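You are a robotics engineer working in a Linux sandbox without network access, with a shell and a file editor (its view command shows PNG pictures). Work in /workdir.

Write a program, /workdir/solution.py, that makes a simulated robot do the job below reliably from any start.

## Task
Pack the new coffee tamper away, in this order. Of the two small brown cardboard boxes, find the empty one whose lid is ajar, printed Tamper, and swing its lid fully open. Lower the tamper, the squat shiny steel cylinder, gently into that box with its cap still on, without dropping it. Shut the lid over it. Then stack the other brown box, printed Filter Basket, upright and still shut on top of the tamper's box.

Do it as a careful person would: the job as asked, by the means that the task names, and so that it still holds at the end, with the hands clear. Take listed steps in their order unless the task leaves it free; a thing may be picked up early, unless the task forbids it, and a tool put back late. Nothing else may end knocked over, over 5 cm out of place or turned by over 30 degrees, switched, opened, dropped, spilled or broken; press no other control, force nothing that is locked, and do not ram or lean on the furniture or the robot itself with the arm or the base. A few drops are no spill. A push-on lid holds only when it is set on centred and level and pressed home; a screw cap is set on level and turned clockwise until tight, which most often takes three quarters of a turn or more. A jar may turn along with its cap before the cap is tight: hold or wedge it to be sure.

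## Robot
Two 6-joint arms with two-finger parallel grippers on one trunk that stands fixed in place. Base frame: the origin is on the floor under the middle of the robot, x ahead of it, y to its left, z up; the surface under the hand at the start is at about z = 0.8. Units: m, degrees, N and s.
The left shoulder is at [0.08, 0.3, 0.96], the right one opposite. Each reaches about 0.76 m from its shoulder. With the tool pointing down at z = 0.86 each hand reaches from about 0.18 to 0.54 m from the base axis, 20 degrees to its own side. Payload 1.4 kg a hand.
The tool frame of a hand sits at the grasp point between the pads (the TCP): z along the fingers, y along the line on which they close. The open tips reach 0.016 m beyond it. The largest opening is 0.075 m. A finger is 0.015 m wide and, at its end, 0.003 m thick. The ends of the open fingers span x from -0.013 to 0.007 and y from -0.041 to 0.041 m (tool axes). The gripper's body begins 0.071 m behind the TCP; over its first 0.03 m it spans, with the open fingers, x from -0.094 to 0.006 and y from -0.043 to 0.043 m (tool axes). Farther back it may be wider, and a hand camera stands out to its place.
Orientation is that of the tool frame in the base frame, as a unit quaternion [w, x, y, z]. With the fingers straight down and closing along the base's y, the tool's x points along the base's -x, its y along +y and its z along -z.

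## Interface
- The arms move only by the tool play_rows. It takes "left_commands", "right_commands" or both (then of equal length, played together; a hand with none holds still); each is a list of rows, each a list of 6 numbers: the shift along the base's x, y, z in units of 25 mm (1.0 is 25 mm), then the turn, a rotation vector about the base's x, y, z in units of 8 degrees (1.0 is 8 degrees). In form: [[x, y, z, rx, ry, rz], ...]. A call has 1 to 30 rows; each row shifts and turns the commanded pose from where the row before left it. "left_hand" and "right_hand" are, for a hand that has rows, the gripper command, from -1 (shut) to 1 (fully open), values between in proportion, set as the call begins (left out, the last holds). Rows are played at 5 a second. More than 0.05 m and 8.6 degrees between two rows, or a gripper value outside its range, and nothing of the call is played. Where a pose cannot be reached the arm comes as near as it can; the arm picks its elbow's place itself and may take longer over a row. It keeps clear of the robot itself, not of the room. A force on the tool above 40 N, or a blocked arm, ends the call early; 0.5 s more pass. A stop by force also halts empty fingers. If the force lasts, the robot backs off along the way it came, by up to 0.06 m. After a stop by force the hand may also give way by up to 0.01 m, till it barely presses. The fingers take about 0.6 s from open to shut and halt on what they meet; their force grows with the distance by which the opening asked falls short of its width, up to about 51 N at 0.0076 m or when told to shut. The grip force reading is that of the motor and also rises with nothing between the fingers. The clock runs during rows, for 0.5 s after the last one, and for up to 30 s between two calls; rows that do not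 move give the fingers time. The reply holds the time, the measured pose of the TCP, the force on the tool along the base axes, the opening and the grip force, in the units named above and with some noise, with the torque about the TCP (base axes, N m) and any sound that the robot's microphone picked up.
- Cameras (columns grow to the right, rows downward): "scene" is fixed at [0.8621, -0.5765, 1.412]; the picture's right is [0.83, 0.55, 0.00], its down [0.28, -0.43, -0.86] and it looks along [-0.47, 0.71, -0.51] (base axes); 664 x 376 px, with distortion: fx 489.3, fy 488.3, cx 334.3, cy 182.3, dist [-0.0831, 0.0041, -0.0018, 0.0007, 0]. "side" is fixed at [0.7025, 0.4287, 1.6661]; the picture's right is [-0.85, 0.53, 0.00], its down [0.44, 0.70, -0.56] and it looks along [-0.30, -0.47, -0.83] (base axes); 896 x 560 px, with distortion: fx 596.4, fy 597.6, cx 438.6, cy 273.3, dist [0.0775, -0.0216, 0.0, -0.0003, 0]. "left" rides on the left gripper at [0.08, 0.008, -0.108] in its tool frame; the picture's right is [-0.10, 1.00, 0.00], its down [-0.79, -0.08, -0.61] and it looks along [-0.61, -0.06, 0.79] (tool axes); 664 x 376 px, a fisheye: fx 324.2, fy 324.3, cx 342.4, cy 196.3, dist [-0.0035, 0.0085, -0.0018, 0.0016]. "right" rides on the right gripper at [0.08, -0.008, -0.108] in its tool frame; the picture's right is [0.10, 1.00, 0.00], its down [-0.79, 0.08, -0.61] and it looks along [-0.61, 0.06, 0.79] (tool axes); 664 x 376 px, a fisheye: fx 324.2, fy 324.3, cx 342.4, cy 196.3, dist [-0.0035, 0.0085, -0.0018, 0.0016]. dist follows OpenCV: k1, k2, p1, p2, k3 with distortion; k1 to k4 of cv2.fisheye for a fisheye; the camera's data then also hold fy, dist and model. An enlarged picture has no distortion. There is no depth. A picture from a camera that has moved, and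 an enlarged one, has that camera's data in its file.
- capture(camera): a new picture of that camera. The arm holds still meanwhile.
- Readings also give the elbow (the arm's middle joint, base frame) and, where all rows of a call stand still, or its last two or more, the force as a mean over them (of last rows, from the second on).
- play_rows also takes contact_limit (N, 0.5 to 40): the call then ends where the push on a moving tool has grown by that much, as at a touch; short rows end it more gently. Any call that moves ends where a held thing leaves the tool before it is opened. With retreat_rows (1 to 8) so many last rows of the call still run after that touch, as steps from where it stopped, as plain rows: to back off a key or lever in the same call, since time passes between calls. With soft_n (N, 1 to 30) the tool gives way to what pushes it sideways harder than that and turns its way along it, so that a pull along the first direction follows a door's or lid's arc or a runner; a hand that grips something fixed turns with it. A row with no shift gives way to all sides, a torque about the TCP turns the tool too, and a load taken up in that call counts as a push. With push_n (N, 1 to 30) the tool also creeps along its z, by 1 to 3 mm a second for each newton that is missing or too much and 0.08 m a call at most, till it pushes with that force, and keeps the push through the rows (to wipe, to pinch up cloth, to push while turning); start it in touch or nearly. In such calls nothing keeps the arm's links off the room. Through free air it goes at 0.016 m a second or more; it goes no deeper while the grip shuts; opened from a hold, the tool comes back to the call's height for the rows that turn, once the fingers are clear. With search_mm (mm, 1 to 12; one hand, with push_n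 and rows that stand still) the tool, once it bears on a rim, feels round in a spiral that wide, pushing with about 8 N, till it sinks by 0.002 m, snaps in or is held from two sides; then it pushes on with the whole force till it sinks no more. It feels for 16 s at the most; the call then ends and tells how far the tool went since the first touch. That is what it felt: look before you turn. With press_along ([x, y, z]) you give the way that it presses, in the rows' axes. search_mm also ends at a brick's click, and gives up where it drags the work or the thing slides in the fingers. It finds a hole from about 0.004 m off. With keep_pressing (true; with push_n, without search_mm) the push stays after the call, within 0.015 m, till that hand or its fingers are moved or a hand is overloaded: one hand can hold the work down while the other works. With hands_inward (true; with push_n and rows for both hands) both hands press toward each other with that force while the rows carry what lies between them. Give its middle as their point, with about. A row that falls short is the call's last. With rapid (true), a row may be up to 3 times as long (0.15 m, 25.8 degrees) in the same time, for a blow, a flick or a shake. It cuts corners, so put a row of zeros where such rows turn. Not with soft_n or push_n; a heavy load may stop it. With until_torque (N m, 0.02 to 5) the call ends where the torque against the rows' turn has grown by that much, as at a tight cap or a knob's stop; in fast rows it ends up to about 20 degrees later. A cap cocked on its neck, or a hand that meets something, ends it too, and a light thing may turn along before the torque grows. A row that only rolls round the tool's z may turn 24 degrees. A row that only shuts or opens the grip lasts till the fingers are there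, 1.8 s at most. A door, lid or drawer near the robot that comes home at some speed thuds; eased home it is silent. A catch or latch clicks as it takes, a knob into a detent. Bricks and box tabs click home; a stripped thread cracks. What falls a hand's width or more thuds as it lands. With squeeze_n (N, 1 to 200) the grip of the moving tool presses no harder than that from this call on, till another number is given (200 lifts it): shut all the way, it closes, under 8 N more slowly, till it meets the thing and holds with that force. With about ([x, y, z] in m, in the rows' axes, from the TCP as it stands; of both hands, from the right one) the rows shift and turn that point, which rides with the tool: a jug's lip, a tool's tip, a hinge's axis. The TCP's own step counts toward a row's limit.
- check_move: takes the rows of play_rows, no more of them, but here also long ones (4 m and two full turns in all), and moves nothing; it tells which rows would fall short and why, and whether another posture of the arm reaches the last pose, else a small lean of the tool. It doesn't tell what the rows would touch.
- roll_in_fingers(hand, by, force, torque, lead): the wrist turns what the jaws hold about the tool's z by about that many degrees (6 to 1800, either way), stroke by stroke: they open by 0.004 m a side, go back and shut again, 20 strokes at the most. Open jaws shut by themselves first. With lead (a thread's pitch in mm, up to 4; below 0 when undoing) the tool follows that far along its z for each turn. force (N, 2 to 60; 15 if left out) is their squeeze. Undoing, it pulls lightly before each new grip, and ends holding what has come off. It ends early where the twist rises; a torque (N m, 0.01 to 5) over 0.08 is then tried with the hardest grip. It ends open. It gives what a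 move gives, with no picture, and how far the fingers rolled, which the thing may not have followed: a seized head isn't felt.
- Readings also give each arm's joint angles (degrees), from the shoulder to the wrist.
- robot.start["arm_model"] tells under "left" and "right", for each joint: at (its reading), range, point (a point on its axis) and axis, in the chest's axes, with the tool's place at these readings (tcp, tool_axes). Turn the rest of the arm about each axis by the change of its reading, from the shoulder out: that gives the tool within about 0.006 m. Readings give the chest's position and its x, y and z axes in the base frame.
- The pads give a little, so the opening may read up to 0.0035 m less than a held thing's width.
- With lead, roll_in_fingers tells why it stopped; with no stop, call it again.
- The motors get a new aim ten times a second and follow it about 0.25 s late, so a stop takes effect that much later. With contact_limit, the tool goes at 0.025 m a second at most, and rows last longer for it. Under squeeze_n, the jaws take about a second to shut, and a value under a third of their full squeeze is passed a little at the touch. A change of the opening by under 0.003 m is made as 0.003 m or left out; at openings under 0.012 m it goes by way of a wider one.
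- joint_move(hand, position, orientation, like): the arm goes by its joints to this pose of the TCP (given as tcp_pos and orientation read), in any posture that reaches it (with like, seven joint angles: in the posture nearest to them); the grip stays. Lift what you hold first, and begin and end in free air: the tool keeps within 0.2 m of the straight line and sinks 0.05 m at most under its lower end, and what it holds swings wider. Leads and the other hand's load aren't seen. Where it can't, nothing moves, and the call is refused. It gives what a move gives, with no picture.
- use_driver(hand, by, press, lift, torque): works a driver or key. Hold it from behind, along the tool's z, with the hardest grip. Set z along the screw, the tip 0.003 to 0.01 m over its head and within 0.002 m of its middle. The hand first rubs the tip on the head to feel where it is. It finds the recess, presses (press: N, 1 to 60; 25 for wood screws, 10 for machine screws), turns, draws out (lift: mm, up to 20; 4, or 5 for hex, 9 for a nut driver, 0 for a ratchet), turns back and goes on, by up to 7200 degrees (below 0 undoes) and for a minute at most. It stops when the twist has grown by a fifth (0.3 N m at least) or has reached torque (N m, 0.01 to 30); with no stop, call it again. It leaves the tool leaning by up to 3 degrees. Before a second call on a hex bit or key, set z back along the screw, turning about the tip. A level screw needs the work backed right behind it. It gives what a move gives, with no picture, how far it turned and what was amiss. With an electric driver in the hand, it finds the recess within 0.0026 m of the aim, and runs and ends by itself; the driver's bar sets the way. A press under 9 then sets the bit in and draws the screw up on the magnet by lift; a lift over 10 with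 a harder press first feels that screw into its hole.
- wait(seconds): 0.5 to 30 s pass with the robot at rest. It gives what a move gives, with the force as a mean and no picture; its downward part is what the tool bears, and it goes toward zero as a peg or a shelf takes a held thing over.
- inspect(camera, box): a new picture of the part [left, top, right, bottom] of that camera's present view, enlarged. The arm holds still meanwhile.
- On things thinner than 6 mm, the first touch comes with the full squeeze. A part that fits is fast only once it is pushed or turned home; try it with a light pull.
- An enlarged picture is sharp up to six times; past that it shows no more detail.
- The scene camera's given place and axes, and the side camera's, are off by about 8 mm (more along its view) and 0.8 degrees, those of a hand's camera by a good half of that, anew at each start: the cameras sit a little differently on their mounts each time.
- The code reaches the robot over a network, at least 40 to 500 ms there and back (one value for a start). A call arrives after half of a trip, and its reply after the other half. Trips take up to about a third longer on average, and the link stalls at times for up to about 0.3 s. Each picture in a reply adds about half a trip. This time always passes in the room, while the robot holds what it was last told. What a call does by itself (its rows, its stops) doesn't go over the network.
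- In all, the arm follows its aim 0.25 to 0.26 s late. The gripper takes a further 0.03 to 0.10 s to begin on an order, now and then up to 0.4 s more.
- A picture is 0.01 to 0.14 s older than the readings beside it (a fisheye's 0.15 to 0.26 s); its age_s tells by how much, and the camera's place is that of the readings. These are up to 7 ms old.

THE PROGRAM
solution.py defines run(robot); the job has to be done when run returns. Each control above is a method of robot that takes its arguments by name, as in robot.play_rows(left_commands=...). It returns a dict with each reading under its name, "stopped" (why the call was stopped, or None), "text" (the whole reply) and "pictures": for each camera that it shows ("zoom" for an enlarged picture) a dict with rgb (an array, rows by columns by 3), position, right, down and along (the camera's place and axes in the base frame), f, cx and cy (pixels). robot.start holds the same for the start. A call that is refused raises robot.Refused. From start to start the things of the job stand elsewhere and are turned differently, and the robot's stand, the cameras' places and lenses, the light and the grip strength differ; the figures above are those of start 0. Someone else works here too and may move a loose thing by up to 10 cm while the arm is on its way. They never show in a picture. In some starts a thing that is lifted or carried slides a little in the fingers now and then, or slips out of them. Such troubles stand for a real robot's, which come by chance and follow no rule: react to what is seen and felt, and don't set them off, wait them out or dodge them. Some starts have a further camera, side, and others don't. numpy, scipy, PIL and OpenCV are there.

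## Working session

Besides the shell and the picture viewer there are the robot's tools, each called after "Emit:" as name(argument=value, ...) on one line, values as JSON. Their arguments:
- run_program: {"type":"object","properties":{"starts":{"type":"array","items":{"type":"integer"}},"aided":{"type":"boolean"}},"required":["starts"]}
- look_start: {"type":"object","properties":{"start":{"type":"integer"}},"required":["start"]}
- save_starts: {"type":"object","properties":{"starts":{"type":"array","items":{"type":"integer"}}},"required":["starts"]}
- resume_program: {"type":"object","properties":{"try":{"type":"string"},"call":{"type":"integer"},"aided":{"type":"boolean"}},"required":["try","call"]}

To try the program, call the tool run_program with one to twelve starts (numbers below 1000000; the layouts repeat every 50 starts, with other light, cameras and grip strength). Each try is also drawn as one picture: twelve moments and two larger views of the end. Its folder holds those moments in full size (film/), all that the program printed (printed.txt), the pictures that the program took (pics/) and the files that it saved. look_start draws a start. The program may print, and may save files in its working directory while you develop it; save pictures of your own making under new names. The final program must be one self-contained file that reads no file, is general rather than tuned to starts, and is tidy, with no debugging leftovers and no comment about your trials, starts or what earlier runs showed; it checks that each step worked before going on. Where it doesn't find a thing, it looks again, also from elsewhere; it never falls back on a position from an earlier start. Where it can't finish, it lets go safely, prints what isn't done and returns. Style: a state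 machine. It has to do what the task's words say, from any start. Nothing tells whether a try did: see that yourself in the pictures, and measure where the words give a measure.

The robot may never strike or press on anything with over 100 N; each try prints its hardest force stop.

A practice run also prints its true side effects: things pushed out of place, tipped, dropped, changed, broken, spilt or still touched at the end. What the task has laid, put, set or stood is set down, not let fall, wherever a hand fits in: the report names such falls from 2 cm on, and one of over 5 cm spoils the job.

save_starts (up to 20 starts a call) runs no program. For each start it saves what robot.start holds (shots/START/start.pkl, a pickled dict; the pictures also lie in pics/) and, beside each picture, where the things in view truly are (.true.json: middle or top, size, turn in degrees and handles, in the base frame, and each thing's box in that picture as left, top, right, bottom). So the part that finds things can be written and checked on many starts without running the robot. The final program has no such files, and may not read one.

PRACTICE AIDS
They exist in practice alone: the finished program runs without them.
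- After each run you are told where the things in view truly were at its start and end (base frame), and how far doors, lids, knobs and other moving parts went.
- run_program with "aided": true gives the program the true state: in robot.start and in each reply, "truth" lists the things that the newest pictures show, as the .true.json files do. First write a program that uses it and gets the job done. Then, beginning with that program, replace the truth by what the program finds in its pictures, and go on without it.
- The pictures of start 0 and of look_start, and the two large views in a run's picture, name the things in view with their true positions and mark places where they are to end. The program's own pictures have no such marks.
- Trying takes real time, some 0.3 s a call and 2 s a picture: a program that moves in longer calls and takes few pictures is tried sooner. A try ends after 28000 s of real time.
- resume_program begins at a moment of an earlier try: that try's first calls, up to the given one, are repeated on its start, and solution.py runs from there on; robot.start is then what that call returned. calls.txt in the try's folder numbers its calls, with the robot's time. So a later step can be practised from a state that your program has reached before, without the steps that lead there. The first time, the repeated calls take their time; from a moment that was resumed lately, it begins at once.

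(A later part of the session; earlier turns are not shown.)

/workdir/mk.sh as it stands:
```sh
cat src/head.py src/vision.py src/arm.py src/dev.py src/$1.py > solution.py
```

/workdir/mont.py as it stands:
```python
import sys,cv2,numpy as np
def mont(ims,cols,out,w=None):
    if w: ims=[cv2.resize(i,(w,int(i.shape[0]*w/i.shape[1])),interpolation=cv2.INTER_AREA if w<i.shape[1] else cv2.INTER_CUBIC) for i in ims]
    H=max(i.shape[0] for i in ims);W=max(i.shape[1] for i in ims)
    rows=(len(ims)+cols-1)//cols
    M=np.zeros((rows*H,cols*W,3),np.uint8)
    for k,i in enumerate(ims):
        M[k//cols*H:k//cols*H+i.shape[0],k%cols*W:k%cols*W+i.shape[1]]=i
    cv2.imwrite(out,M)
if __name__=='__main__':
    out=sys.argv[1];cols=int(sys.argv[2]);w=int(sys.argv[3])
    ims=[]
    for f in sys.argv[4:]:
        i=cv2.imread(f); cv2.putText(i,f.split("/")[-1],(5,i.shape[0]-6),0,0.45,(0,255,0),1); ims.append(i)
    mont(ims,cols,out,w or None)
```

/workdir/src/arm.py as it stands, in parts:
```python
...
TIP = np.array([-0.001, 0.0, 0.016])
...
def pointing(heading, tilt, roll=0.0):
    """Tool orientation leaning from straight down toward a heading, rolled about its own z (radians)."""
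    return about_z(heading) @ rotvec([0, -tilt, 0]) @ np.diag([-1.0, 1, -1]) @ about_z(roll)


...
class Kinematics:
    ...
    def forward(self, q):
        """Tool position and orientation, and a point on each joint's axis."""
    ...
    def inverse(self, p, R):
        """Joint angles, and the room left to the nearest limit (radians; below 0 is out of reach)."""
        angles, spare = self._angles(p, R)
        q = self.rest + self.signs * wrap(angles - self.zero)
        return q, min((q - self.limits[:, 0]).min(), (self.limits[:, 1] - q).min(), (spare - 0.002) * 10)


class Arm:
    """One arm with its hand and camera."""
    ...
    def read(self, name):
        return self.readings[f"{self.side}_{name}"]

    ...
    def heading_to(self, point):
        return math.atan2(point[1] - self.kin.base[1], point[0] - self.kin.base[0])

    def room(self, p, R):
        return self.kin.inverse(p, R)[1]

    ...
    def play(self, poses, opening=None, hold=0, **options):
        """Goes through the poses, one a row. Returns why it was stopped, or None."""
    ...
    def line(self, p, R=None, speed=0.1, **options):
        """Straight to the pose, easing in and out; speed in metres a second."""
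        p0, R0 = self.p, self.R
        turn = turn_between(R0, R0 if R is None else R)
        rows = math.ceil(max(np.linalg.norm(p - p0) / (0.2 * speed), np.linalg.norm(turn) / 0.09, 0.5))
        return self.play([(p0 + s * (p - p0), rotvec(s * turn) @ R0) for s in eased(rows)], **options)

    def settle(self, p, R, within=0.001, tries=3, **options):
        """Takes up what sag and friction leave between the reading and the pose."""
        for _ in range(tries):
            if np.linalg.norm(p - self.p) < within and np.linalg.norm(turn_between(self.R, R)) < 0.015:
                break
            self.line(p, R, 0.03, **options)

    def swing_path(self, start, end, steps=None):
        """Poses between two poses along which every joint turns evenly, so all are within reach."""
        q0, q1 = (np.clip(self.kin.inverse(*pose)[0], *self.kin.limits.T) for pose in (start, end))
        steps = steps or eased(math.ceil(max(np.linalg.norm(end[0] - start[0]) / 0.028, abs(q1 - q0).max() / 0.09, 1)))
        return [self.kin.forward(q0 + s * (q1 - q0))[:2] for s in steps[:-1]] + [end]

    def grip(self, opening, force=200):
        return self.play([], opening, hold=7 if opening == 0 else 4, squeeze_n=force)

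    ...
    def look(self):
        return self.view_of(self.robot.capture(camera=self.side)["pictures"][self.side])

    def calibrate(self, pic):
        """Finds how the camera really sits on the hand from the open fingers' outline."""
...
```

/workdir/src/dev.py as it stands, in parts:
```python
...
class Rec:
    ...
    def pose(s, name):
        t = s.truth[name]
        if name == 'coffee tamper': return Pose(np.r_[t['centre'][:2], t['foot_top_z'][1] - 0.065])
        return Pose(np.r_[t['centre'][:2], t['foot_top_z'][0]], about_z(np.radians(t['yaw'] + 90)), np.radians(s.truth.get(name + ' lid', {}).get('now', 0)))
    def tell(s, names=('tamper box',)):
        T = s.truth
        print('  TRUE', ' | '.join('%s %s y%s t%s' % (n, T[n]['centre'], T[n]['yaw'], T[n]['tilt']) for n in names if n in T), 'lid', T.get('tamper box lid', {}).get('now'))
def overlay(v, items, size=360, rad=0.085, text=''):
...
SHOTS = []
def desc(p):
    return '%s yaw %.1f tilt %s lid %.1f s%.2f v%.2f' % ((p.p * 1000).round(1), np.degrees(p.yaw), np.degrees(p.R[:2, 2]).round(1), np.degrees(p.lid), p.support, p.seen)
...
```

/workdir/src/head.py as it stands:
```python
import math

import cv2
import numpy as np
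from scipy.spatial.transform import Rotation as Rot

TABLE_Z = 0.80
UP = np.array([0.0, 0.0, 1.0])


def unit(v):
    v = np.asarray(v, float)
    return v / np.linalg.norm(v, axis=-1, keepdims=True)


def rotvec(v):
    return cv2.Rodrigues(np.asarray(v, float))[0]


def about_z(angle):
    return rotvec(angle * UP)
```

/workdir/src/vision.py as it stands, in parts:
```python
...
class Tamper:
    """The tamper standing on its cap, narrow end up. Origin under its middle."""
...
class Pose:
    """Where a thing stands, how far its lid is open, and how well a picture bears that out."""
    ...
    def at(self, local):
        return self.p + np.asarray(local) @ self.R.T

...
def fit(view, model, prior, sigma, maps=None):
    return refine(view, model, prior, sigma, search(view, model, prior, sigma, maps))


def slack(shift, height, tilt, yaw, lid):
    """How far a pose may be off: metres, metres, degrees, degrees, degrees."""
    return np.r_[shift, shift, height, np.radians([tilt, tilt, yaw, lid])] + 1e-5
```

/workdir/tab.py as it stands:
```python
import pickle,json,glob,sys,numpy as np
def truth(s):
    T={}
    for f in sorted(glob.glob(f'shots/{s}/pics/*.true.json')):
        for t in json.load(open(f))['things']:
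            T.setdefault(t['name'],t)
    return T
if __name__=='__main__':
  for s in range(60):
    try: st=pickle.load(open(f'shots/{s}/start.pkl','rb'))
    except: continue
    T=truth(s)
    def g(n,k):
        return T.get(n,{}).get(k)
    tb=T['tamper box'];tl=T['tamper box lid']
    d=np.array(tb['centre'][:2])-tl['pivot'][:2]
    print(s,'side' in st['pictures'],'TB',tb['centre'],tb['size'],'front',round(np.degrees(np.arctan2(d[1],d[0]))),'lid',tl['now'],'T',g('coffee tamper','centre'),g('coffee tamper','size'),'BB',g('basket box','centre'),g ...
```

```bash
cd /workdir; python3 tab.py | head -50 | cut -c1-230 | awk '{print}' | sed 's/\[0.0[0-9]*, 0.0[0-9]*, 0.0[0-9]*\]//g' | sed 's/cam.*//' ; python3 -c "
from tab import *
T=truth(0)
for k,v in T.items(): print(k,v)
"
```

```text
0 True TB [0.417, -0.029, 0.834]  front -148 lid 44.3 T [0.651, 0.008, 0.845]  BB [0.696, 0.19, 0.832] -74.0  
1 True TB [0.609, -0.247, 0.834]  front 141 lid 44.3 T [0.701, -0.042, 0.845]  BB [0.758, 0.247, 0.832] -28.0  
2 True TB [0.591, 0.022, 0.834]  front 16 lid 44.3 T [0.751, 0.058, 0.845]  BB [0.623, 0.322, 0.832] -137.0  
3 True TB [0.424, -0.152, 0.834]  front 14 lid 44.3 T [0.701, -0.092, 0.845]  BB [0.722, 0.17, 0.832] 170.0  
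4 True TB [0.377, -0.159, 0.834]  front 129 lid 44.3 T [0.701, -0.042, 0.845]  BB [0.5, 0.165, 0.832] 15.0  
5 True TB [0.404, -0.114, 0.834]  front -26 lid 44.3 T [0.701, 0.008, 0.845]  BB [0.754, 0.239, 0.832] 81.0  
6 True TB [0.317, -0.115, 0.834]  front 92 lid 44.3 T [0.651, 0.058, 0.845]  BB [0.646, 0.243, 0.832] -81.0  
7 True TB [0.374, -0.222, 0.834]  front -94 lid 44.3 T [0.651, -0.042, 0.845]  BB [0.707, 0.132, 0.832] -33.0  
8 True TB [0.525, -0.157, 0.834]  front 9 lid 44.3 T [0.651, 0.058, 0.845]  BB [0.519, 0.284, 0.832] 29.0  
9 True TB [0.507, -0.203, 0.834]  front 97 lid 44.3 T [0.701, 0.008, 0.845]  BB [0.705, 0.203, 0.832] 16.0  
10 True TB [0.447, -0.148, 0.834]  front 135 lid 44.3 T [0.701, 0.008, 0.845]  BB [0.561, 0.152, 0.832] 119.0  
11 True TB [0.555, -0.153, 0.834]  front 11 lid 44.3 T [0.701, -0.042, 0.845]  BB [0.764, 0.246, 0.832] -47.0  
12 True TB [0.416, -0.136, 0.834]  front 122 lid 44.3 T [0.651, 0.008, 0.845]  BB [0.486, 0.181, 0.832] 49.0  
13 True TB [0.527, -0.188, 0.834]  front 7 lid 44.3 T [0.751, 0.058, 0.845]  BB [0.79, 0.237, 0.832] 104.0  
14 True TB [0.323, -0.171, 0.834]  front 117 lid 44.3 T [0.651, 0.008, 0.845]  BB [0.687, 0.245, 0.832] -109.0  
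15 True TB [0.38, -0.106, 0.834]  front 43 lid 44.3 T [0.651, 0.058, 0.845]  BB [0.663, 0.284, 0.832] -104.0  
16 True TB [0.575, -0.112, 0.834]  front 58 lid 44.3 T [0.701, 0.008, 0.845]  BB [0.729, 0.19, 0.832] -151.0  
17 True TB [0.45, -0.215, 0.834]  front 54 lid 44.3 T [0.701, 0.008, 0.845]  BB [0.758, 0.267, 0.832] 96.0  
18 True TB [0.509, -0.191, 0.834]  front 56 lid 44.3 T [0.701, 0.008, 0.845]  BB [0.717, 0.189, 0.832] -91.0  
19 True TB [0.6, -0.146, 0.834]  front 5 lid 44.3 T [0.701, 0.008, 0.845]  BB [0.728, 0.259, 0.832] 82.0  
20 True TB [0.388, -0.088, 0.834]  front 83 lid 44.3 T [0.701, 0.008, 0.845]  BB [0.659, 0.231, 0.832] 4.0  
21 True TB [0.587, -0.212, 0.834]  front 169 lid 44.3 T [0.701, 0.008, 0.845]  BB [0.521, 0.272, 0.832] 156.0  
22 True TB [0.563, -0.207, 0.834]  front -178 lid 44.3 T [0.651, -0.042, 0.845]  BB [0.672, 0.157, 0.832] 140.0  
23 True TB [0.423, -0.113, 0.834]  front -153 lid 44.3 T [0.751, 0.058, 0.845]  BB [0.72, 0.351, 0.832] 70.0  
24 True TB [0.387, -0.166, 0.834]  front -135 lid 44.3 T [0.701, -0.092, 0.845]  BB [0.646, 0.138, 0.832] 163.0  
25 True TB [0.374, -0.158, 0.834]  front -99 lid 44.3 T [0.701, 0.058, 0.845]  BB [0.558, 0.294, 0.832] 144.0  
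26 True TB [0.555, -0.157, 0.834]  front 78 lid 44.3 T [0.651, 0.058, 0.845]  BB [0.528, 0.29, 0.832] -75.0  
27 True TB [0.45, -0.071, 0.834]  front -36 lid 44.3 T [0.651, -0.042, 0.845]  BB [0.713, 0.216, 0.832] 137.0  
28 True TB [0.524, -0.19, 0.834]  front 176 lid 44.3 T [0.651, -0.042, 0.845]  BB [0.666, 0.247, 0.832] 24.0  
29 True TB [0.428, -0.184, 0.834]  front -153 lid 44.3 T [0.701, 0.008, 0.845]  BB [0.658, 0.22, 0.832] 135.0  
30 True TB [0.44, 0.003, 0.834]  front -30 lid 44.3 T [0.701, 0.058, 0.845]  BB [0.666, 0.346, 0.832] 63.0  
31 True TB [0.373, -0.179, 0.834]  front -56 lid 44.3 T [0.701, -0.092, 0.845]  BB [0.52, 0.172, 0.832] -68.0  
32 True TB [0.388, -0.161, 0.834]  front 67 lid 44.3 T [0.651, -0.042, 0.845]  BB [0.572, 0.231, 0.832] -130.0  
33 True TB [0.484, -0.042, 0.834]  front -14 lid 44.3 T [0.701, 0.008, 0.845]  BB [0.577, 0.195, 0.832] -84.0  
34 True TB [0.477, -0.278, 0.834]  front 176 lid 44.3 T [0.651, -0.042, 0.845]  BB [0.545, 0.222, 0.832] -100.0  
35 True TB [0.453, 0.029, 0.834]  front -60 lid 44.3 T [0.701, 0.058, 0.845]  BB [0.678, 0.269, 0.832] -172.0  
36 True TB [0.469, -0.104, 0.834]  front 41 lid 44.3 T [0.651, -0.042, 0.845]  BB [0.595, 0.187, 0.832] -107.0  
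37 True TB [0.586, -0.094, 0.834]  front 108 lid 44.3 T [0.651, 0.058, 0.845]  BB [0.495, 0.19, 0.832] -51.0  
38 True TB [0.385, -0.2, 0.834]  front -60 lid 44.3 T [0.651, 0.008, 0.845]  BB [0.561, 0.205, 0.832] -103.0  
39 True TB [0.47, -0.094, 0.834]  front 81 lid 44.3 T [0.651, 0.008, 0.845]  BB [0.467, 0.195, 0.832] -156.0  
40 True TB [0.46, -0.19, 0.834]  front -11 lid 44.3 T [0.701, -0.042, 0.845]  BB [0.68, 0.246, 0.832] 75.0  
41 True TB [0.502, -0.229, 0.834]  front -90 lid 44.3 T [0.651, -0.042, 0.845]  BB [0.627, 0.146, 0.832] 11.0  
42 True TB [0.343, -0.197, 0.834]  front 113 lid 44.3 T [0.651, 0.008, 0.845]  BB [0.464, 0.286, 0.832] -138.0  
43 True TB [0.573, -0.256, 0.834]  front -81 lid 44.3 T [0.701, -0.042, 0.845]  BB [0.757, 0.245, 0.832] 70.0  
44 True TB [0.368, -0.151, 0.834]  front 30 lid 44.3 T [0.701, 0.008, 0.845]  BB [0.719, 0.213, 0.832] 138.0  
45 True TB [0.39, -0.162, 0.834]  front -59 lid 44.3 T [0.701, 0.008, 0.845]  BB [0.792, 0.213, 0.832] -129.0  
46 True TB [0.442, -0.184, 0.834]  front 144 lid 44.3 T [0.701, 0.008, 0.845]  BB [0.774, 0.251, 0.832] -95.0  
47 True TB [0.476, -0.287, 0.834]  front -173 lid 44.3 T [0.701, -0.042, 0.845]  BB [0.539, 0.077, 0.832] 164.0  
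48 True TB [0.452, -0.093, 0.834]  front 54 lid 44.3 T [0.751, 0.058, 0.845]  BB [0.637, 0.32, 0.832] -6.0  
49 True TB [0.538, -0.007, 0.834]  front -51 lid 44.3 T [0.701, 0.058, 0.845]  BB [0.575, 0.194, 0.832] 80.0  
tamper box lid {'name': 'tamper box lid', 'centre': [0.422, -0.026, 0.894], 'handles': [[0.406, -0.036, 0.914]], 'moves': 'turns', 'axis': [-0.53, 0.85, 0.0], 'pivot': [0.444, -0.012, 0.869], 'now': 44.3, 'shut_open': [0.0, 150.0], 'box': [-29, 212, 22, 255]}
coffee tamper {'name': 'coffee tamper', 'centre': [0.651, 0.008, 0.845], 'size': [0.058, 0.058, 0.05], 'yaw': -70.0, 'tilt': 180, 'foot_top_z': [0.82, 0.87], 'box': [103, 308, 160, 363]}
tamper box {'name': 'tamper box', 'centre': [0.417, -0.029, 0.834], 'size': [0.068, 0.066, 0.068], 'yaw': 122.0, 'tilt': 0, 'foot_top_z': [0.8, 0.868], 'box': [-26, 122, 64, 250]}
basket box {'name': 'basket box', 'centre': [0.696, 0.19, 0.832], 'size': [0.068, 0.068, 0.064], 'yaw': -74.0, 'tilt': 0, 'foot_top_z': [0.8, 0.864], 'box': [266, 320, 304, 346]}
tamping mat {'name': 'tamping mat', 'centre': [0.56, -0.38, 0.803], 'size': [0.2, 0.13, 0.006], 'yaw': -86.0, 'tilt': 0, 'foot_top_z': [0.8, 0.806], 'box': [-28, 239, 25, 281]}
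espresso cup {'name': 'espresso cup', 'centre': [0.525, 0.46, 0.828], 'size': [0.084, 0.06, 0.056], 'yaw': 180.0, 'tilt': 0, 'foot_top_z': [0.8, 0.856], 'handles': [[0.487, 0.46, 0.837]], 'box': [501, 228, 567, 308]}
milk pitcher {'name': 'milk pitcher', 'centre': [0.651, 0.435, 0.847], 'size': [0.113, 0.077, 0.095], 'yaw': 60.0, 'tilt': 0, 'foot_top_z': [0.8, 0.895], 'box': [465, 347, 527, 399]}
basket box lid {'name': 'basket box lid', 'centre': [0.7, 0.191, 0.864], 'handles': [[0.728, 0.199, 0.866]], 'moves': 'turns', 'axis': [0.27, -0.96, 0.0], 'pivot': [0.664, 0.181, 0.865], 'now': -0.0, 'shut_open': [0.0, 150.0]}
teaspoon {'name': 'teaspoon', 'centre': [0.715, -0.41, 0.807], 'size': [0.14, 0.029, 0.014], 'yaw': -10.0, 'tilt': 0, 'foot_top_z': [0.8, 0.814], 'handles': [[0.696, -0.407, 0.807]], 'box': [4, 276, 37, 318]}
kitchen scale {'name': 'kitchen scale', 'centre': [0.58, -0.61, 0.809], 'size': [0.17, 0.22, 0.018], 'yaw': -90.0, 'tilt': 0, 'foot_top_z': [0.8, 0.818], 'box': [-25, 264, -11, 287]}
bubble wrap {'name': 'bubble wrap', 'centre': [0.644, 0.031, 0.803], 'corners': [[0.703, -0.07, 0.803], [0.695, 0.129, 0.803], [0.595, 0.128, 0.809], [0.597, -0.067, 0.809]], 'top_z': 0.809, 'own_corners': [[0.595, 0.128, 0.809], [0.597, -0.067, 0.809], [0.703, -0.07, 0.803], [0.695, 0.129, 0.803]], 'lies_open': 1.0, 'box': [83, 272, 167, 327]}
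kitchen scale tare button {'name': 'kitchen scale tare button', 'centre': [0.494, -0.665, 0.819], 'handles': [[0.494, -0.665, 0.821]], 'moves': 'slides', 'axis': [0.0, 0.0, -1.0], 'now': -0.0, 'shut_open': [0.0, 0.002]}
tamper cap {'name': 'tamper cap', 'centre': [0.651, 0.008, 0.818], 'size': [0.058, 0.057, 0.026], 'yaw': -70.0, 'tilt': 180, 'foot_top_z': [0.805, 0.831], 'box': [114, 294, 162, 333]}
sugar bowl {'name': 'sugar bowl', 'centre': [0.74, -0.495, 0.82], 'size': [0.084, 0.084, 0.04], 'yaw': -90.0, 'tilt': 0, 'foot_top_z': [0.8, 0.84], 'box': [-12, 286, 24, 326]}
```

View /workdir/start0/pics/000_side.png

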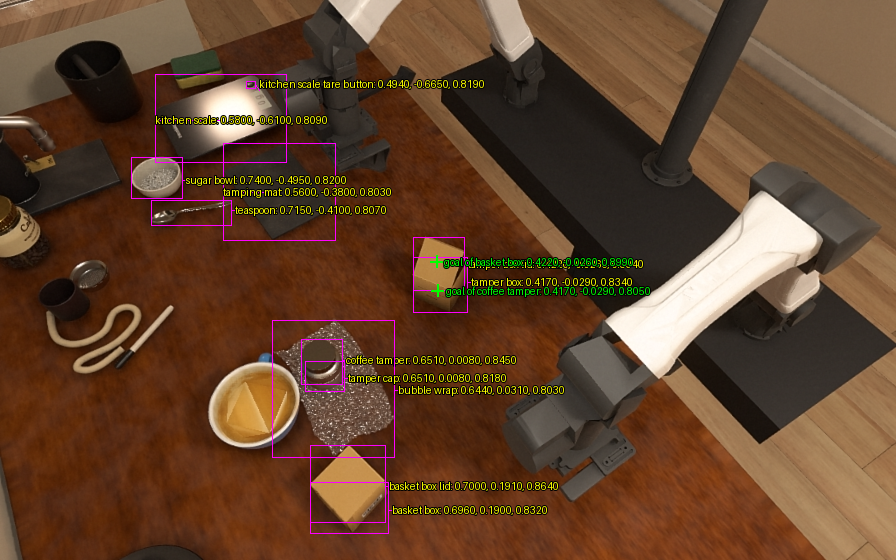

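```bash
cd /workdir; cat > src/e4.py <<'E'
def exp(rec):
    TM=Tamper();N=('coffee tamper','tamper cap')
    rd=dict(rec.start);a=Arm(rec,'left',rd)
    a.line(a.p+0.07*UP,hold=2)
    print('cal',a.calibrate(rec.capture(camera='left')['pictures']['left']),a.mount)
    t=rec.pose('coffee tamper')
    def tool(p,tilt,roll=0): return pointing(a.heading_to(p),np.radians(tilt),np.radians(roll))
    def see(prior,sg):
        v=a.look();b=fit(v,TM,prior,sg);print('tamper',desc(b),'in tool',((b.at([0,0,.065])-a.p)@a.R*1000).round(1),np.degrees(a.R.T@b.R[:,2]).round(1));rec.tell(N);SHOTS.append(overlay(v,[(TM,b)]));return b
    def grasp(t,R,z=0.058,past=0.008): return t.at([0,0,z])-R@(TIP-[0,0,past])
    tilt=next(x for x in range(0,70,2) if min(a.room(grasp(t,tool(t.p,x))+h*UP,tool(t.p,x)) for h in (0,.05))>0.06)
    R=tool(t.p,tilt);print('tilt',tilt)
    p=grasp(t,R)-0.05*R[:,2]+0.02*UP
    a.play(a.swing_path((a.p,a.R),(p,R)),hold=1)
    t=see(t,slack(.012,.008,3,0,0))
    a.line(grasp(t,R)-0.02*R[:,2],R,0.06);
    t=see(t,slack(.006,.004,3,0,0))
    a.line(grasp(t,R),R,0.04);a.settle(grasp(t,R),R)
    t=see(t,slack(.006,.004,3,0,0))
    a.grip(0,40)
    t=see(t,slack(.006,.004,3,0,0))
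    hold=(a.R.T@(t.p-a.p),a.R.T@t.R)
    def held(): return Pose(a.p+a.R@hold[0],a.R@hold[1])
    rec.wait(seconds=0.5);print(rec.state['left_ft_force'])
    a.line(a.p+0.05*UP,speed=0.04,hold=3)
    t=see(held(),slack(.004,.004,5,0,0))
    rec.wait(seconds=2);print(rec.state['left_ft_force']);rec.tell(N)
    S=np.array([0.47,0.15,0.80]);R1=tool(S,tilt)
    p1=S-R1@hold[0]
    a.play(a.swing_path((a.p,a.R),(p1+0.05*UP,R1)),hold=1)
    t=see(held(),slack(.004,.004,5,0,0))
    for h in (0.02,0.012,0.008,0.004,0,-0.004,-0.008,-0.012):
        a.line(p1+h*UP,R1,0.02,hold=2);print(h,end='');rec.tell(N)
    a.grip(0.075);rec.tell(N)
    t=see(Pose(S),slack(.008,.008,3,0,0))
    a.line(a.p-0.04*a.R[:,2]+0.02*UP);rec.tell(N)
    R=tool(S,15);p=t.at([0,0,0.054])-R@TIP
    a.line(p+0.04*UP,R)
    t=see(t,slack(.008,.008,3,0,0));p=t.at([0,0,0.054])-R@TIP
    a.line(p,R,0.04);a.settle(p,R)
    t=see(t,slack(.006,.004,3,0,0))
    a.grip(0,40)
    t=see(t,slack(.006,.004,3,0,0))
    hold=(a.R.T@(t.p-a.p),a.R.T@t.R)
    a.line(a.p+0.10*UP,speed=0.06,hold=3)
    t=see(held(),slack(.004,.004,5,0,0))
    rec.wait(seconds=20);
    t=see(held(),slack(.004,.004,5,0,0))
    a.line(a.p-0.09*UP,speed=0.06,hold=3)
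    print(a.line(a.p-0.03*UP,speed=0.01,contact_limit=5));rec.tell(N)
    a.grip(0.075);a.line(a.p+0.06*UP);rec.tell(N)
E
sh mk.sh e4
```

```text
(no output)
```

Emit:
run_program(starts=[0], aided=true)

```text
start 0: the program ran to its end; ended at 99 s after 47 calls; force stops 0; side effects: none; picture: runs/010_start0/film.png
truly, at the start (base frame, m): tamper box lid middle [0.422, -0.026, 0.894], turned to 44.3 degrees (shut 0.0, open 150.0); coffee tamper middle [0.651, 0.008, 0.845], turned -70.0 degrees; tamper box middle [0.417, -0.029, 0.834], turned 122.0 degrees; basket box middle [0.696, 0.19, 0.832], turned -74.0 degrees; tamping mat middle [0.56, -0.38, 0.803], turned -86.0 degrees; espresso cup middle [0.525, 0.46, 0.828], turned 180.0 degrees; espresso cup middle [0.54, 0.55, 0.828], turned 110.0 degrees; milk pitcher middle [0.651, 0.435, 0.847], turned 60.0 degrees; basket box lid middle [0.7, 0.191, 0.864], turned to -0.0 degrees (shut 0.0, open 150.0); teaspoon middle [0.715, -0.41, 0.807], turned -10.0 degrees; kitchen scale middle [0.58, -0.61, 0.809], turned -90.0 degrees; bubble wrap middle [0.644, 0.031, 0.803], its own corners [[0.595, 0.128, 0.809], [0.597, -0.067, 0.809], [0.703, -0.07, 0.803], [0.695, 0.129, 0.803]], 100% lying open; kitchen scale tare button middle [0.494, -0.665, 0.819], slid to -0.0 (shut 0.0, open 0.002); tamper cap middle [0.651, 0.008, 0.818], turned -70.0 degrees; sugar bowl middle [0.74, -0.495, 0.82], turned -90.0 degrees
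truly, at the end (base frame, m): tamper box lid middle [0.422, -0.026, 0.894], turned to 44.3 degrees (shut 0.0, open 150.0); coffee tamper middle [0.462, 0.152, 0.84], turned -63.0 degrees; tamper box middle [0.417, -0.029, 0.834], turned 122.0 degrees; basket box middle [0.696, 0.19, 0.832], turned -74.0 degrees; tamper cap middle [0.462, 0.152, 0.813], turned -63.0 degrees; tamping mat middle [0.56, -0.38, 0.803], turned -86.0 degrees; bubble wrap middle [0.617, 0.045, 0.803], its own corners [[0.569, 0.143, 0.809], [0.57, -0.053, 0.809], [0.675, -0.056, 0.803], [0.669, 0.143, 0.803]], 100% lying open; basket box lid middle [0.7, 0.191, 0.864], turned to -0.0 degrees (shut 0.0, open 150.0); espresso cup middle [0.525, 0.46, 0.828], turned 180.0 degrees; latte cup middle [0.756, 0.021, 0.839], turned -90.0 degrees; milk pitcher middle [0.651, 0.435, 0.847], turned 60.0 degrees; teaspoon middle [0.715, -0.41, 0.807], turned -10.0 degrees; kitchen scale middle [0.58, -0.61, 0.809], turned -90.0 degrees; kitchen scale tare button middle [0.494, -0.665, 0.819], slid to -0.0 (shut 0.0, open 0.002); sugar bowl middle [0.74, -0.495, 0.82], turned -90.0 degrees; espresso cup middle [0.54, 0.55, 0.828], turned 110.0 degrees
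truly, parts that move: tamper box lid turns from 0 (shut) to 150 (open) degrees: 44.3 at the start, 44.3 to 44.3 on the way, 44.3 at the end; basket box lid turns from 0 (shut) to 150 (open) degrees: -0 at the start, -0 to -0 on the way, -0 at the end; kitchen scale tare button slides from 0 (shut) to 2 (open) mm: -0 at the start, -0 to -0 on the way, -0 at the end; brew lever turns from 0 (shut) to 62 (open) degrees: -0 at the start, -0 to -0 on the way, -0 at the end
```

```bash
cd /workdir; cat runs/010_start0/out.txt | cut -c1-200; python3 mont.py v/m.png 4 300 runs/010_start0/fit_*.jpg
```

```text
  #1 t2 l [0.3976, 0.3004, 0.9484] F [0.8, 0.3, -2.9] op 0.0751 0.0  
cal 0.608154115504221 [ 0.00261521 -0.00064154 -0.00565052  0.00310933  0.00449378  0.00174677]
tilt 48
  #3 t7 l [0.6102, 0.0323, 0.9317] F [-6.0, 2.5, -1.3] op 0.0751 0.0  
tamper [656.5   4.8 807.8] yaw -0.0 tilt [-0.3 -2.1] lid 0.0 s0.77 v0.94 in tool [ 8.1 -6.7 79.9] [-43.3  -1.9 -37.5]
  TRUE coffee tamper [0.651, 0.008, 0.845] y-70.0 t180 | tamper cap [0.651, 0.008, 0.818] y-70.0 t180 lid 44.3
  #5 t9 l [0.6401, 0.0096, 0.8858] F [-15.5, 7.3, -1.4] op 0.0751 0.0  
tamper [654.9   4.2 809. ] yaw 0.0 tilt [-1.1 -1.6] lid 0.0 s0.69 v1.00 in tool [-1.2 -0.4 19.4] [-43.1  -1.8 -37.7]
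  TRUE coffee tamper [0.651, 0.008, 0.845] y-70.0 t180 | tamper cap [0.651, 0.008, 0.818] y-70.0 t180 lid 44.3
  #7 t12 l [0.6476, 0.0039, 0.8726] F [-7.8, 4.9, -0.8] op 0.0751 0.0  
  #8 t12 l [0.6478, 0.0046, 0.8722] F [-8.5, 4.4, -0.6] op 0.0751 0.0  
  #9 t14 l [0.6483, 0.0044, 0.872] F [1.6, -0.7, 0.3] op 0.0751 0.0  
  #10 t14 l [0.6479, 0.0064, 0.8704] F [-5.9, 2.1, 0.6] op 0.0751 0.0  
tamper [654.7   4.8 806.2] yaw 0.0 tilt [ 2.9 -3.9] lid 0.0 s0.64 v1.00 in tool [-8.3 -1.   8.3] [-45.   -2.2 -35.4]
  TRUE coffee tamper [0.651, 0.008, 0.845] y-70.0 t180 | tamper cap [0.651, 0.008, 0.818] y-70.0 t180 lid 44.3
  #12 t18 l [0.6496, 0.005, 0.8706] F [2.1, -1.1, 0.9] op 0.057 40.6  
tamper [655.9   4.3 806.6] yaw 0.0 tilt [ 3.1 -3.5] lid 0.0 s0.66 v0.98 in tool [-7.8  0.2  7.6] [-45.5  -1.7 -34.8]
  TRUE coffee tamper [0.652, 0.007, 0.845] y-70.0 t180 | tamper cap [0.652, 0.007, 0.818] y-70.0 t180 lid 44.3
[1.3, -0.3, 1.7]
  #15 t22 l [0.6307, 0.0149, 0.8794] F [-8.4, 4.4, -5.0] op 0.057 40.0  
tamper [630.6  17.2 814.7] yaw 0.4 tilt [ 9.4 -7.2] lid 0.0 s0.64 v0.96 in tool [-8.4 -0.6  8.8] [-45.5  -2.2 -34.7]
  TRUE coffee tamper [0.631, 0.018, 0.853] y-70.0 t174 | tamper cap [0.628, 0.019, 0.825] y-70.0 t174 lid 44.3
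[-7.9, 4.3, -6.3]
  TRUE coffee tamper [0.631, 0.018, 0.853] y-70.0 t174 | tamper cap [0.628, 0.019, 0.825] y-70.0 t174 lid 44.3
  #18 t31 l [0.4594, 0.1492, 0.9128] F [7.9, -3.0, -4.2] op 0.057 40.5  
tamper [462.8 150.9 847.8] yaw 6.2 tilt [ 7.2 -4.5] lid 0.0 s0.51 v1.00 in tool [-7.8  0.7  9.1] [-46.5  -1.6 -33.5]
  TRUE coffee tamper [0.458, 0.15, 0.887] y-64.0 t180 | tamper cap [0.458, 0.15, 0.859] y-64.0 t180 lid 44.3
  #20 t34 l [0.4643, 0.1509, 0.8936] F [-0.8, -0.9, -1.7] op 0.057 40.2  
0.02  TRUE coffee tamper [0.464, 0.151, 0.869] y-64.0 t176 | tamper cap [0.466, 0.15, 0.842] y-64.0 t176 lid 44.3
  #21 t37 l [0.4642, 0.1497, 0.877] F [-0.5, 0.2, -1.8] op 0.057 40.2  
0.012  TRUE coffee tamper [0.464, 0.151, 0.853] y-64.0 t177 | tamper cap [0.465, 0.15, 0.825] y-64.0 t177 lid 44.3
  #22 t38 l [0.4632, 0.1499, 0.8712] F [-0.6, -0.1, -3.2] op 0.057 40.1  
0.008  TRUE coffee tamper [0.463, 0.151, 0.847] y-64.0 t177 | tamper cap [0.464, 0.151, 0.819] y-64.0 t177 lid 44.3
  #23 t40 l [0.4639, 0.1497, 0.8687] F [0.1, 0.0, -1.6] op 0.057 40.5  
0.004  TRUE coffee tamper [0.464, 0.151, 0.844] y-64.0 t177 | tamper cap [0.465, 0.15, 0.817] y-64.0 t177 lid 44.3
  #24 t41 l [0.4644, 0.1499, 0.8657] F [-0.2, 0.6, -2.0] op 0.057 40.1  
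0  TRUE coffee tamper [0.464, 0.151, 0.841] y-64.0 t178 | tamper cap [0.465, 0.151, 0.814] y-64.0 t178 lid 44.3
  #25 t43 l [0.4668, 0.1493, 0.8647] F [-2.6, 0.2, 0.1] op 0.057 40.0  
-0.004  TRUE coffee tamper [0.466, 0.15, 0.841] y-64.0 t179 | tamper cap [0.467, 0.15, 0.813] y-64.0 t179 lid 44.3
  #26 t45 l [0.4685, 0.149, 0.8636] F [-2.1, 0.2, 1.7] op 0.057 40.7  
-0.008  TRUE coffee tamper [0.468, 0.15, 0.84] y-64.0 t180 | tamper cap [0.468, 0.15, 0.813] y-64.0 t180 lid 44.3
  #27 t48 l [0.4696, 0.1475, 0.863] F [-4.4, 1.6, 4.2] op 0.057 39.9  
-0.012  TRUE coffee tamper [0.47, 0.149, 0.84] y-64.0 t180 | tamper cap [0.47, 0.149, 0.813] y-64.0 t180 lid 44.3
  #28 t49 l [0.4726, 0.1458, 0.863] F [-2.3, 1.3, 1.2] op 0.0751 0.1  
  TRUE coffee tamper [0.47, 0.149, 0.84] y-64.0 t180 | tamper cap [0.47, 0.149, 0.813] y-64.0 t180 lid 44.3
tamper [474.5 147.4 801.4] yaw 0.0 tilt [ 1.7 -3. ] lid 0.0 s0.63 v1.00 in tool [-5.2 -0.3  1.2] [-46.2  -2.1 -33.9]
  TRUE coffee tamper [0.47, 0.149, 0.84] y-64.0 t180 | tamper cap [0.47, 0.149, 0.813] y-64.0 t180 lid 44.3
  #30 t52 l [0.4507, 0.154, 0.9075] F [2.5, -0.6, -0.4] op 0.0751 0.1  
  TRUE coffee tamper [0.47, 0.149, 0.84] y-64.0 t180 | tamper cap [0.47, 0.149, 0.813] y-64.0 t180 lid 44.3
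  #31 t54 l [0.4671, 0.1482, 0.9131] F [-5.8, 2.0, -1.2] op 0.0751 0.1  
tamper [472.8 148.5 800. ] yaw 0.0 tilt [ 0.4 -1.5] lid 0.0 s0.67 v1.00 in tool [ 6.7  0.9 48.1] [-16.   -1.5 -55. ]
  TRUE coffee tamper [0.47, 0.149, 0.84] y-64.0 t180 | tamper cap [0.47, 0.149, 0.813] y-64.0 t180 lid 44.3
  #33 t57 l [0.4705, 0.1473, 0.8749] F [2.6, -0.1, 2.0] op 0.0751 0.0  
  #34 t58 l [0.4684, 0.148, 0.8681] F [1.6, -0.2, 3.6] op 0.0751 0.1  
  #35 t59 l [0.4691, 0.1492, 0.868] F [-1.5, 0.4, 2.0] op 0.0751 0.0  
  #36 t60 l [0.4669, 0.1489, 0.8667] F [-5.3, 2.0, -0.6] op 0.0751 0.1  
tamper [473.  147.5 799.2] yaw 0.0 tilt [ 0.5 -1.5] lid 0.0 s0.76 v1.00 in tool [-6.4 -0.6  4.3] [-15.5  -1.2 -55.2]
  TRUE coffee tamper [0.47, 0.149, 0.84] y-64.0 t180 | tamper cap [0.47, 0.149, 0.813] y-64.0 t180 lid 44.3
  #38 t64 l [0.4674, 0.149, 0.8686] F [2.9, -0.5, 3.1] op 0.0485 40.7  
tamper [473.3 147.2 799.9] yaw 0.0 tilt [ 0.5 -0.6] lid 0.0 s0.76 v0.85 in tool [-5.7 -0.1  5.4] [-15.3  -0.3 -55.2]
  TRUE coffee tamper [0.47, 0.149, 0.841] y-63.0 t179 | tamper cap [0.47, 0.149, 0.813] y-63.0 t179 lid 44.3
  #40 t68 l [0.4605, 0.1513, 0.9466] F [-2.7, 1.3, -6.3] op 0.0485 39.9  
tamper [463.1 150.8 877.6] yaw -0.1 tilt [ 3.6 -1.7] lid 0.0 s0.75 v0.84 in tool [-6.1  0.   5.5] [-15.3  -0.3 -55.2]
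  TRUE coffee tamper [0.463, 0.152, 0.917] y-63.0 t177 | tamper cap [0.461, 0.152, 0.89] y-63.0 t177 lid 44.3
tamper [463.8 150.3 878.8] yaw -0.1 tilt [ 3.4 -1.6] lid 0.0 s0.76 v0.83 in tool [-6.9 -0.2  4.4] [-15.1  -0.3 -55.3]
  TRUE coffee tamper [0.464, 0.151, 0.918] y-63.0 t177 | tamper cap [0.462, 0.151, 0.891] y-63.0 t177 lid 44.3
  #44 t93 l [0.4598, 0.1519, 0.8694] F [0.4, -1.0, -0.8] op 0.0485 40.4  
  #45 t95 l [0.4596, 0.1519, 0.8691] F [-0.5, -0.3, 0.3] op 0.0485 40.4 stopped in row 5 (left hand): the force on the tool changed by as much as was asked; the commanded pose now lies on the row's li
stopped in row 5 (left hand): the force on the tool changed by as much as was asked; the commanded pose now lies on the row's line, as far along as the tool got
  TRUE coffee tamper [0.462, 0.152, 0.841] y-63.0 t178 | tamper cap [0.461, 0.152, 0.814] y-63.0 t178 lid 44.3
  #46 t97 l [0.4596, 0.1516, 0.8692] F [0.0, -0.2, 0.1] op 0.0751 0.0  
  #47 t99 l [0.4597, 0.1519, 0.9228] F [-0.9, 0.5, -2.1] op 0.0751 0.1  
  TRUE coffee tamper [0.462, 0.152, 0.84] y-63.0 t180 | tamper cap [0.462, 0.152, 0.813] y-63.0 t180 lid 44.3
```

View /workdir/v/m.png

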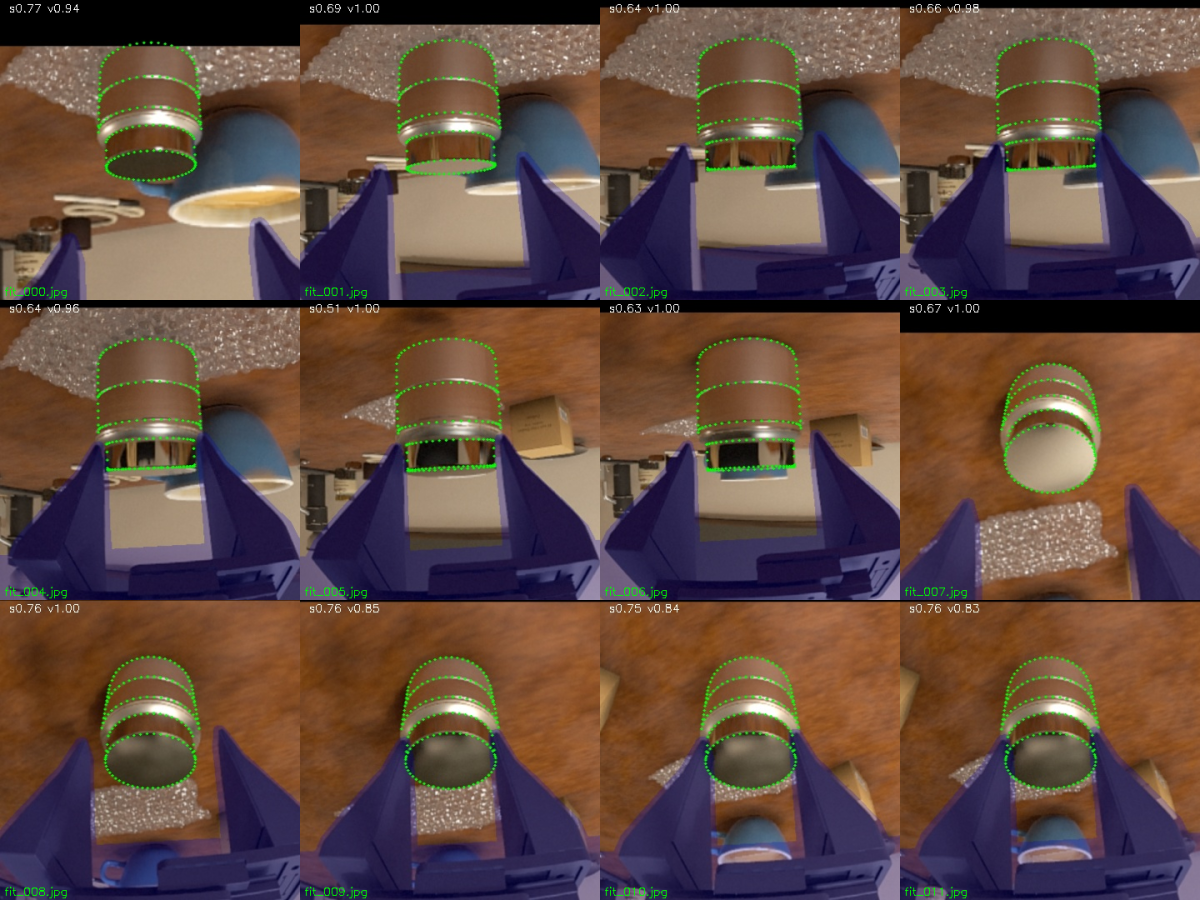

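```bash
cd /workdir; cat > sag.py <<'E'
import pickle,sys
for f in('head','vision','arm'):exec(open(f'src/{f}.py').read())
log,st=pickle.load(open(sys.argv[1]+'/log.pkl','rb'));side=sys.argv[2]
rd=dict(st);a=Arm(None,side,rd)
p,R=a.p,a.R
np.set_printoptions(precision=2,suppress=True,linewidth=200)
print(a.kin.axes, a.kin.points,a.kin.tcp)
for i,(name,k,s,pics) in enumerate(log):
    if name!='play_rows' or side+'_commands' not in k: continue
    for r in k[side+'_commands']:
        r=np.array(r);p=p+r[:3]*.025;R=rotvec(np.radians(r[3:]*8))@R
    rd.update(s)
    qc,room=a.kin.inverse(p,R);q=a.q
    tp,tR,j=a.kin.forward(q)
    # lever
    lev=[]
    for n in range(6):
        e=np.eye(6)[n]*1e-4;lev.append((a.kin.forward(q+e)[0]-tp)[2]/1e-4)
    print(i+1,'dq',np.degrees(qc-q),'dp',(p-a.p)*1000,'lev',np.array(lev),'F',s[side+'_ft_force'],'room %.2f'%room)
E
python3 sag.py runs/010_start0 left
```

```text
[[ 0.    0.   -1.  ]
 [-0.    1.    0.  ]
 [-0.    1.    0.  ]
 [-0.    1.    0.  ]
 [ 1.    0.    0.  ]
 [-0.    0.01  1.  ]] [[0.06 0.3  0.92]
 [0.08 0.3  0.96]
 [0.2  0.3  1.2 ]
 [0.44 0.3  1.13]
 [0.48 0.3  1.05]
 [0.44 0.3  1.02]] [0.4  0.3  0.89]
1 dq [ 0.04 -1.01 -0.16  0.22  0.05 -0.07] dp [0.3 0.2 6.7] lev [ 0.   -0.32 -0.21  0.05 -0.    0.  ] F [0.8, 0.3, -2.9] room 0.23
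3 dq [ 0.28  0.65  0.14 -1.33  0.11  0.1 ] dp [ 1.85 -4.72 -3.93] lev [ 0.   -0.59 -0.4  -0.15  0.   -0.  ] F [-6.0, 2.5, -1.3] room 0.44
5 dq [ 0.27  0.62 -0.08 -0.09  0.25  0.42] dp [-1.25 -2.12 -6.02] lev [ 0.   -0.63 -0.4  -0.15  0.   -0.  ] F [-15.5, 7.3, -1.4] room 0.24
7 dq [ 0.08  1.21 -1.24  1.01  0.23  0.19] dp [-0.93 -0.5  -7.04] lev [ 0.   -0.64 -0.4  -0.15  0.    0.  ] F [-7.8, 4.9, -0.8] room 0.14
8 dq [ 0.04  0.95 -0.5   0.45  0.2   0.14] dp [-0.82  0.42 -7.66] lev [ 0.   -0.64 -0.4  -0.15  0.    0.  ] F [-8.5, 4.4, -0.6] room 0.13
9 dq [0.01 0.53 0.26 0.11 0.34 0.07] dp [-1.2   1.54 -8.08] lev [ 0.   -0.64 -0.4  -0.15  0.    0.  ] F [1.6, -0.7, 0.3] room 0.14
10 dq [ 0.08  0.13  1.03 -0.7   0.25 -0.07] dp [-1.19  0.66 -6.9 ] lev [ 0.   -0.64 -0.4  -0.15  0.    0.  ] F [-5.9, 2.1, 0.6] room 0.14
12 dq [-0.02  0.23  0.53  0.4   0.25  0.03] dp [-2.89  2.06 -7.1 ] lev [ 0.   -0.64 -0.4  -0.15  0.   -0.  ] F [2.1, -1.1, 0.9] room 0.14
15 dq [-0.02 -1.12 -2.21 -2.82  0.25  0.03] dp [16.01 -7.84 34.1 ] lev [ 0.   -0.62 -0.37 -0.12  0.   -0.  ] F [-8.4, 4.4, -5.0] room 0.02
18 dq [-0.06 -2.32 -0.57 -5.22  0.05  0.07] dp [20.49 -6.99 35.34] lev [ 0.   -0.41 -0.37 -0.14  0.   -0.  ] F [7.9, -3.0, -4.2] room 0.95
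20 dq [-0.05 -0.86 -0.42 -5.78 -0.1  -0.07] dp [20.07 -7.84 25.78] lev [ 0.   -0.41 -0.37 -0.15  0.    0.  ] F [-0.8, -0.9, -1.7] room 0.85
21 dq [ 0.03 -0.89 -0.66 -4.92 -0.05 -0.13] dp [19.75 -7.5  24.82] lev [ 0.   -0.41 -0.35 -0.15  0.    0.  ] F [-0.5, 0.2, -1.8] room 0.84
22 dq [ 0.05 -0.99 -0.85 -4.65  0.14 -0.08] dp [20.44 -7.35 25.66] lev [ 0.   -0.41 -0.35 -0.15  0.    0.  ] F [-0.6, -0.1, -3.2] room 0.84
23 dq [ 0.05 -0.93 -0.87 -4.61  0.29 -0.05] dp [20.42 -7.   25.  ] lev [ 0.   -0.41 -0.35 -0.15  0.    0.  ] F [0.1, 0.0, -1.6] room 0.84
24 dq [ 0.07 -0.68 -0.76 -4.87  0.36 -0.01] dp [19.9  -6.86 23.34] lev [ 0.   -0.41 -0.35 -0.15  0.    0.  ] F [-0.2, 0.6, -2.0] room 0.83
25 dq [ 0.08 -0.45 -0.37 -4.81  0.36 -0.02] dp [16.98 -6.11 18.68] lev [ 0.   -0.41 -0.35 -0.15  0.    0.  ] F [-2.6, 0.2, 0.1] room 0.82
26 dq [ 0.14  0.09 -0.06 -3.95  0.43  0.03] dp [12.36 -5.06 11.12] lev [ 0.   -0.42 -0.35 -0.15  0.    0.  ] F [-2.1, 0.2, 1.7] room 0.81
27 dq [ 0.13  1.04 -0.05 -2.63  0.27  0.08] dp [ 6.64 -2.52  0.17] lev [ 0.   -0.42 -0.35 -0.16  0.   -0.  ] F [-4.4, 1.6, 4.2] room 0.80
28 dq [ 0.03  0.44 -0.05 -1.23  0.17  0.08] dp [ 3.64 -0.82  0.17] lev [ 0.   -0.42 -0.35 -0.16  0.   -0.  ] F [-2.3, 1.3, 1.2] room 0.80
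30 dq [ 0.11 -1.01  0.83  0.24  0.23  0.13] dp [-3.74  1.59  0.77] lev [ 0.   -0.4  -0.38 -0.16  0.   -0.  ] F [2.5, -0.6, -0.4] room 0.75
31 dq [ 0.08  0.51 -0.42  0.28  0.4   0.23] dp [ 0.47 -0.25 -1.8 ] lev [ 0.   -0.41 -0.27 -0.02 -0.    0.  ] F [-5.8, 2.0, -1.2] room 0.57
33 dq [ 0.12  0.52  0.95 -0.88  0.51  0.29] dp [-1.67  1.24 -7.55] lev [ 0.   -0.42 -0.27 -0.02 -0.    0.  ] F [2.6, -0.1, 2.0] room 0.72
34 dq [-0.03  0.38  0.75 -0.54  0.61  0.26] dp [-1.71  2.04 -6.49] lev [ 0.   -0.42 -0.26 -0.02 -0.    0.  ] F [1.6, -0.2, 3.6] room 0.74
35 dq [ 0.03  0.42  0.59 -0.24  0.33  0.23] dp [-2.45  1.63 -5.34] lev [ 0.   -0.42 -0.26 -0.02  0.   -0.  ] F [-1.5, 0.4, 2.0] room 0.73
36 dq [-0.08  0.25  0.13  0.03  0.21  0.28] dp [-0.99  1.52 -2.88] lev [ 0.   -0.41 -0.26 -0.02  0.   -0.  ] F [-5.3, 2.0, -0.6] room 0.72
38 dq [ 0.02  0.35  0.43 -0.27  0.41  0.28] dp [-1.49  1.42 -4.78] lev [ 0.   -0.41 -0.26 -0.02 -0.    0.  ] F [2.9, -0.5, 3.1] room 0.72
40 dq [-0.08 -1.38 -1.66  0.34  0.41  0.28] dp [ 5.41 -0.88 17.22] lev [ 0.   -0.41 -0.26 -0.   -0.    0.  ] F [-2.7, 1.3, -6.3] room 0.34
44 dq [ 0.02 -0.33 -0.38 -0.79  0.31  0.28] dp [ 6.11 -1.48  4.42] lev [ 0.   -0.41 -0.25 -0.01  0.   -0.  ] F [0.4, -1.0, -0.8] room 0.69
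45 dq [ 0.02  1.62  3.53 -6.65  0.31  0.28] dp [  6.31  -1.48 -25.28] lev [ 0.   -0.41 -0.25 -0.01  0.   -0.  ] F [-0.5, -0.3, 0.3] room 0.79
46 dq [-0.08  1.62  3.53 -6.65  0.31  0.28] dp [  6.31  -1.18 -25.38] lev [ 0.   -0.41 -0.25 -0.01  0.   -0.  ] F [0.0, -0.2, 0.1] room 0.79
47 dq [ 0.02 -0.72  5.55 -7.33  0.41  0.28] dp [  6.21  -1.48 -18.98] lev [ 0.   -0.41 -0.26 -0.01 -0.    0.  ] F [-0.9, 0.5, -2.1] room 0.58
```

```bash
cd /workdir; cat > src/e5.py <<'E'
def exp(rec):
    rd=dict(rec.start);a=Arm(rec,'right',rd);rng=np.random.default_rng(0)
    a.line(a.p+0.07*UP,hold=2)
    cmd=[a.p,a.R]
    for P,tilt in (([0.45,-0.25,0.96],15),([0.62,-0.25,0.97],45)):
        P=np.array(P);R=pointing(a.heading_to(P),np.radians(tilt))
        a.play(a.swing_path((a.p,a.R),(P,R)),hold=2)
        cur=P
        for i in range(45):
            d=unit(rng.normal(size=3))*rng.choice([.003,.008,.02])
            if np.linalg.norm(cur+d-P)>0.03: d=-d
            n=max(1,int(np.linalg.norm(d)/0.004))
            rd.update(rec.play_rows(right_commands=[list(d/n/.025)+[0,0,0]]*n+[[0]*6]*2));cur=cur+d
E
sh mk.sh e5
```

```text
(no output)
```

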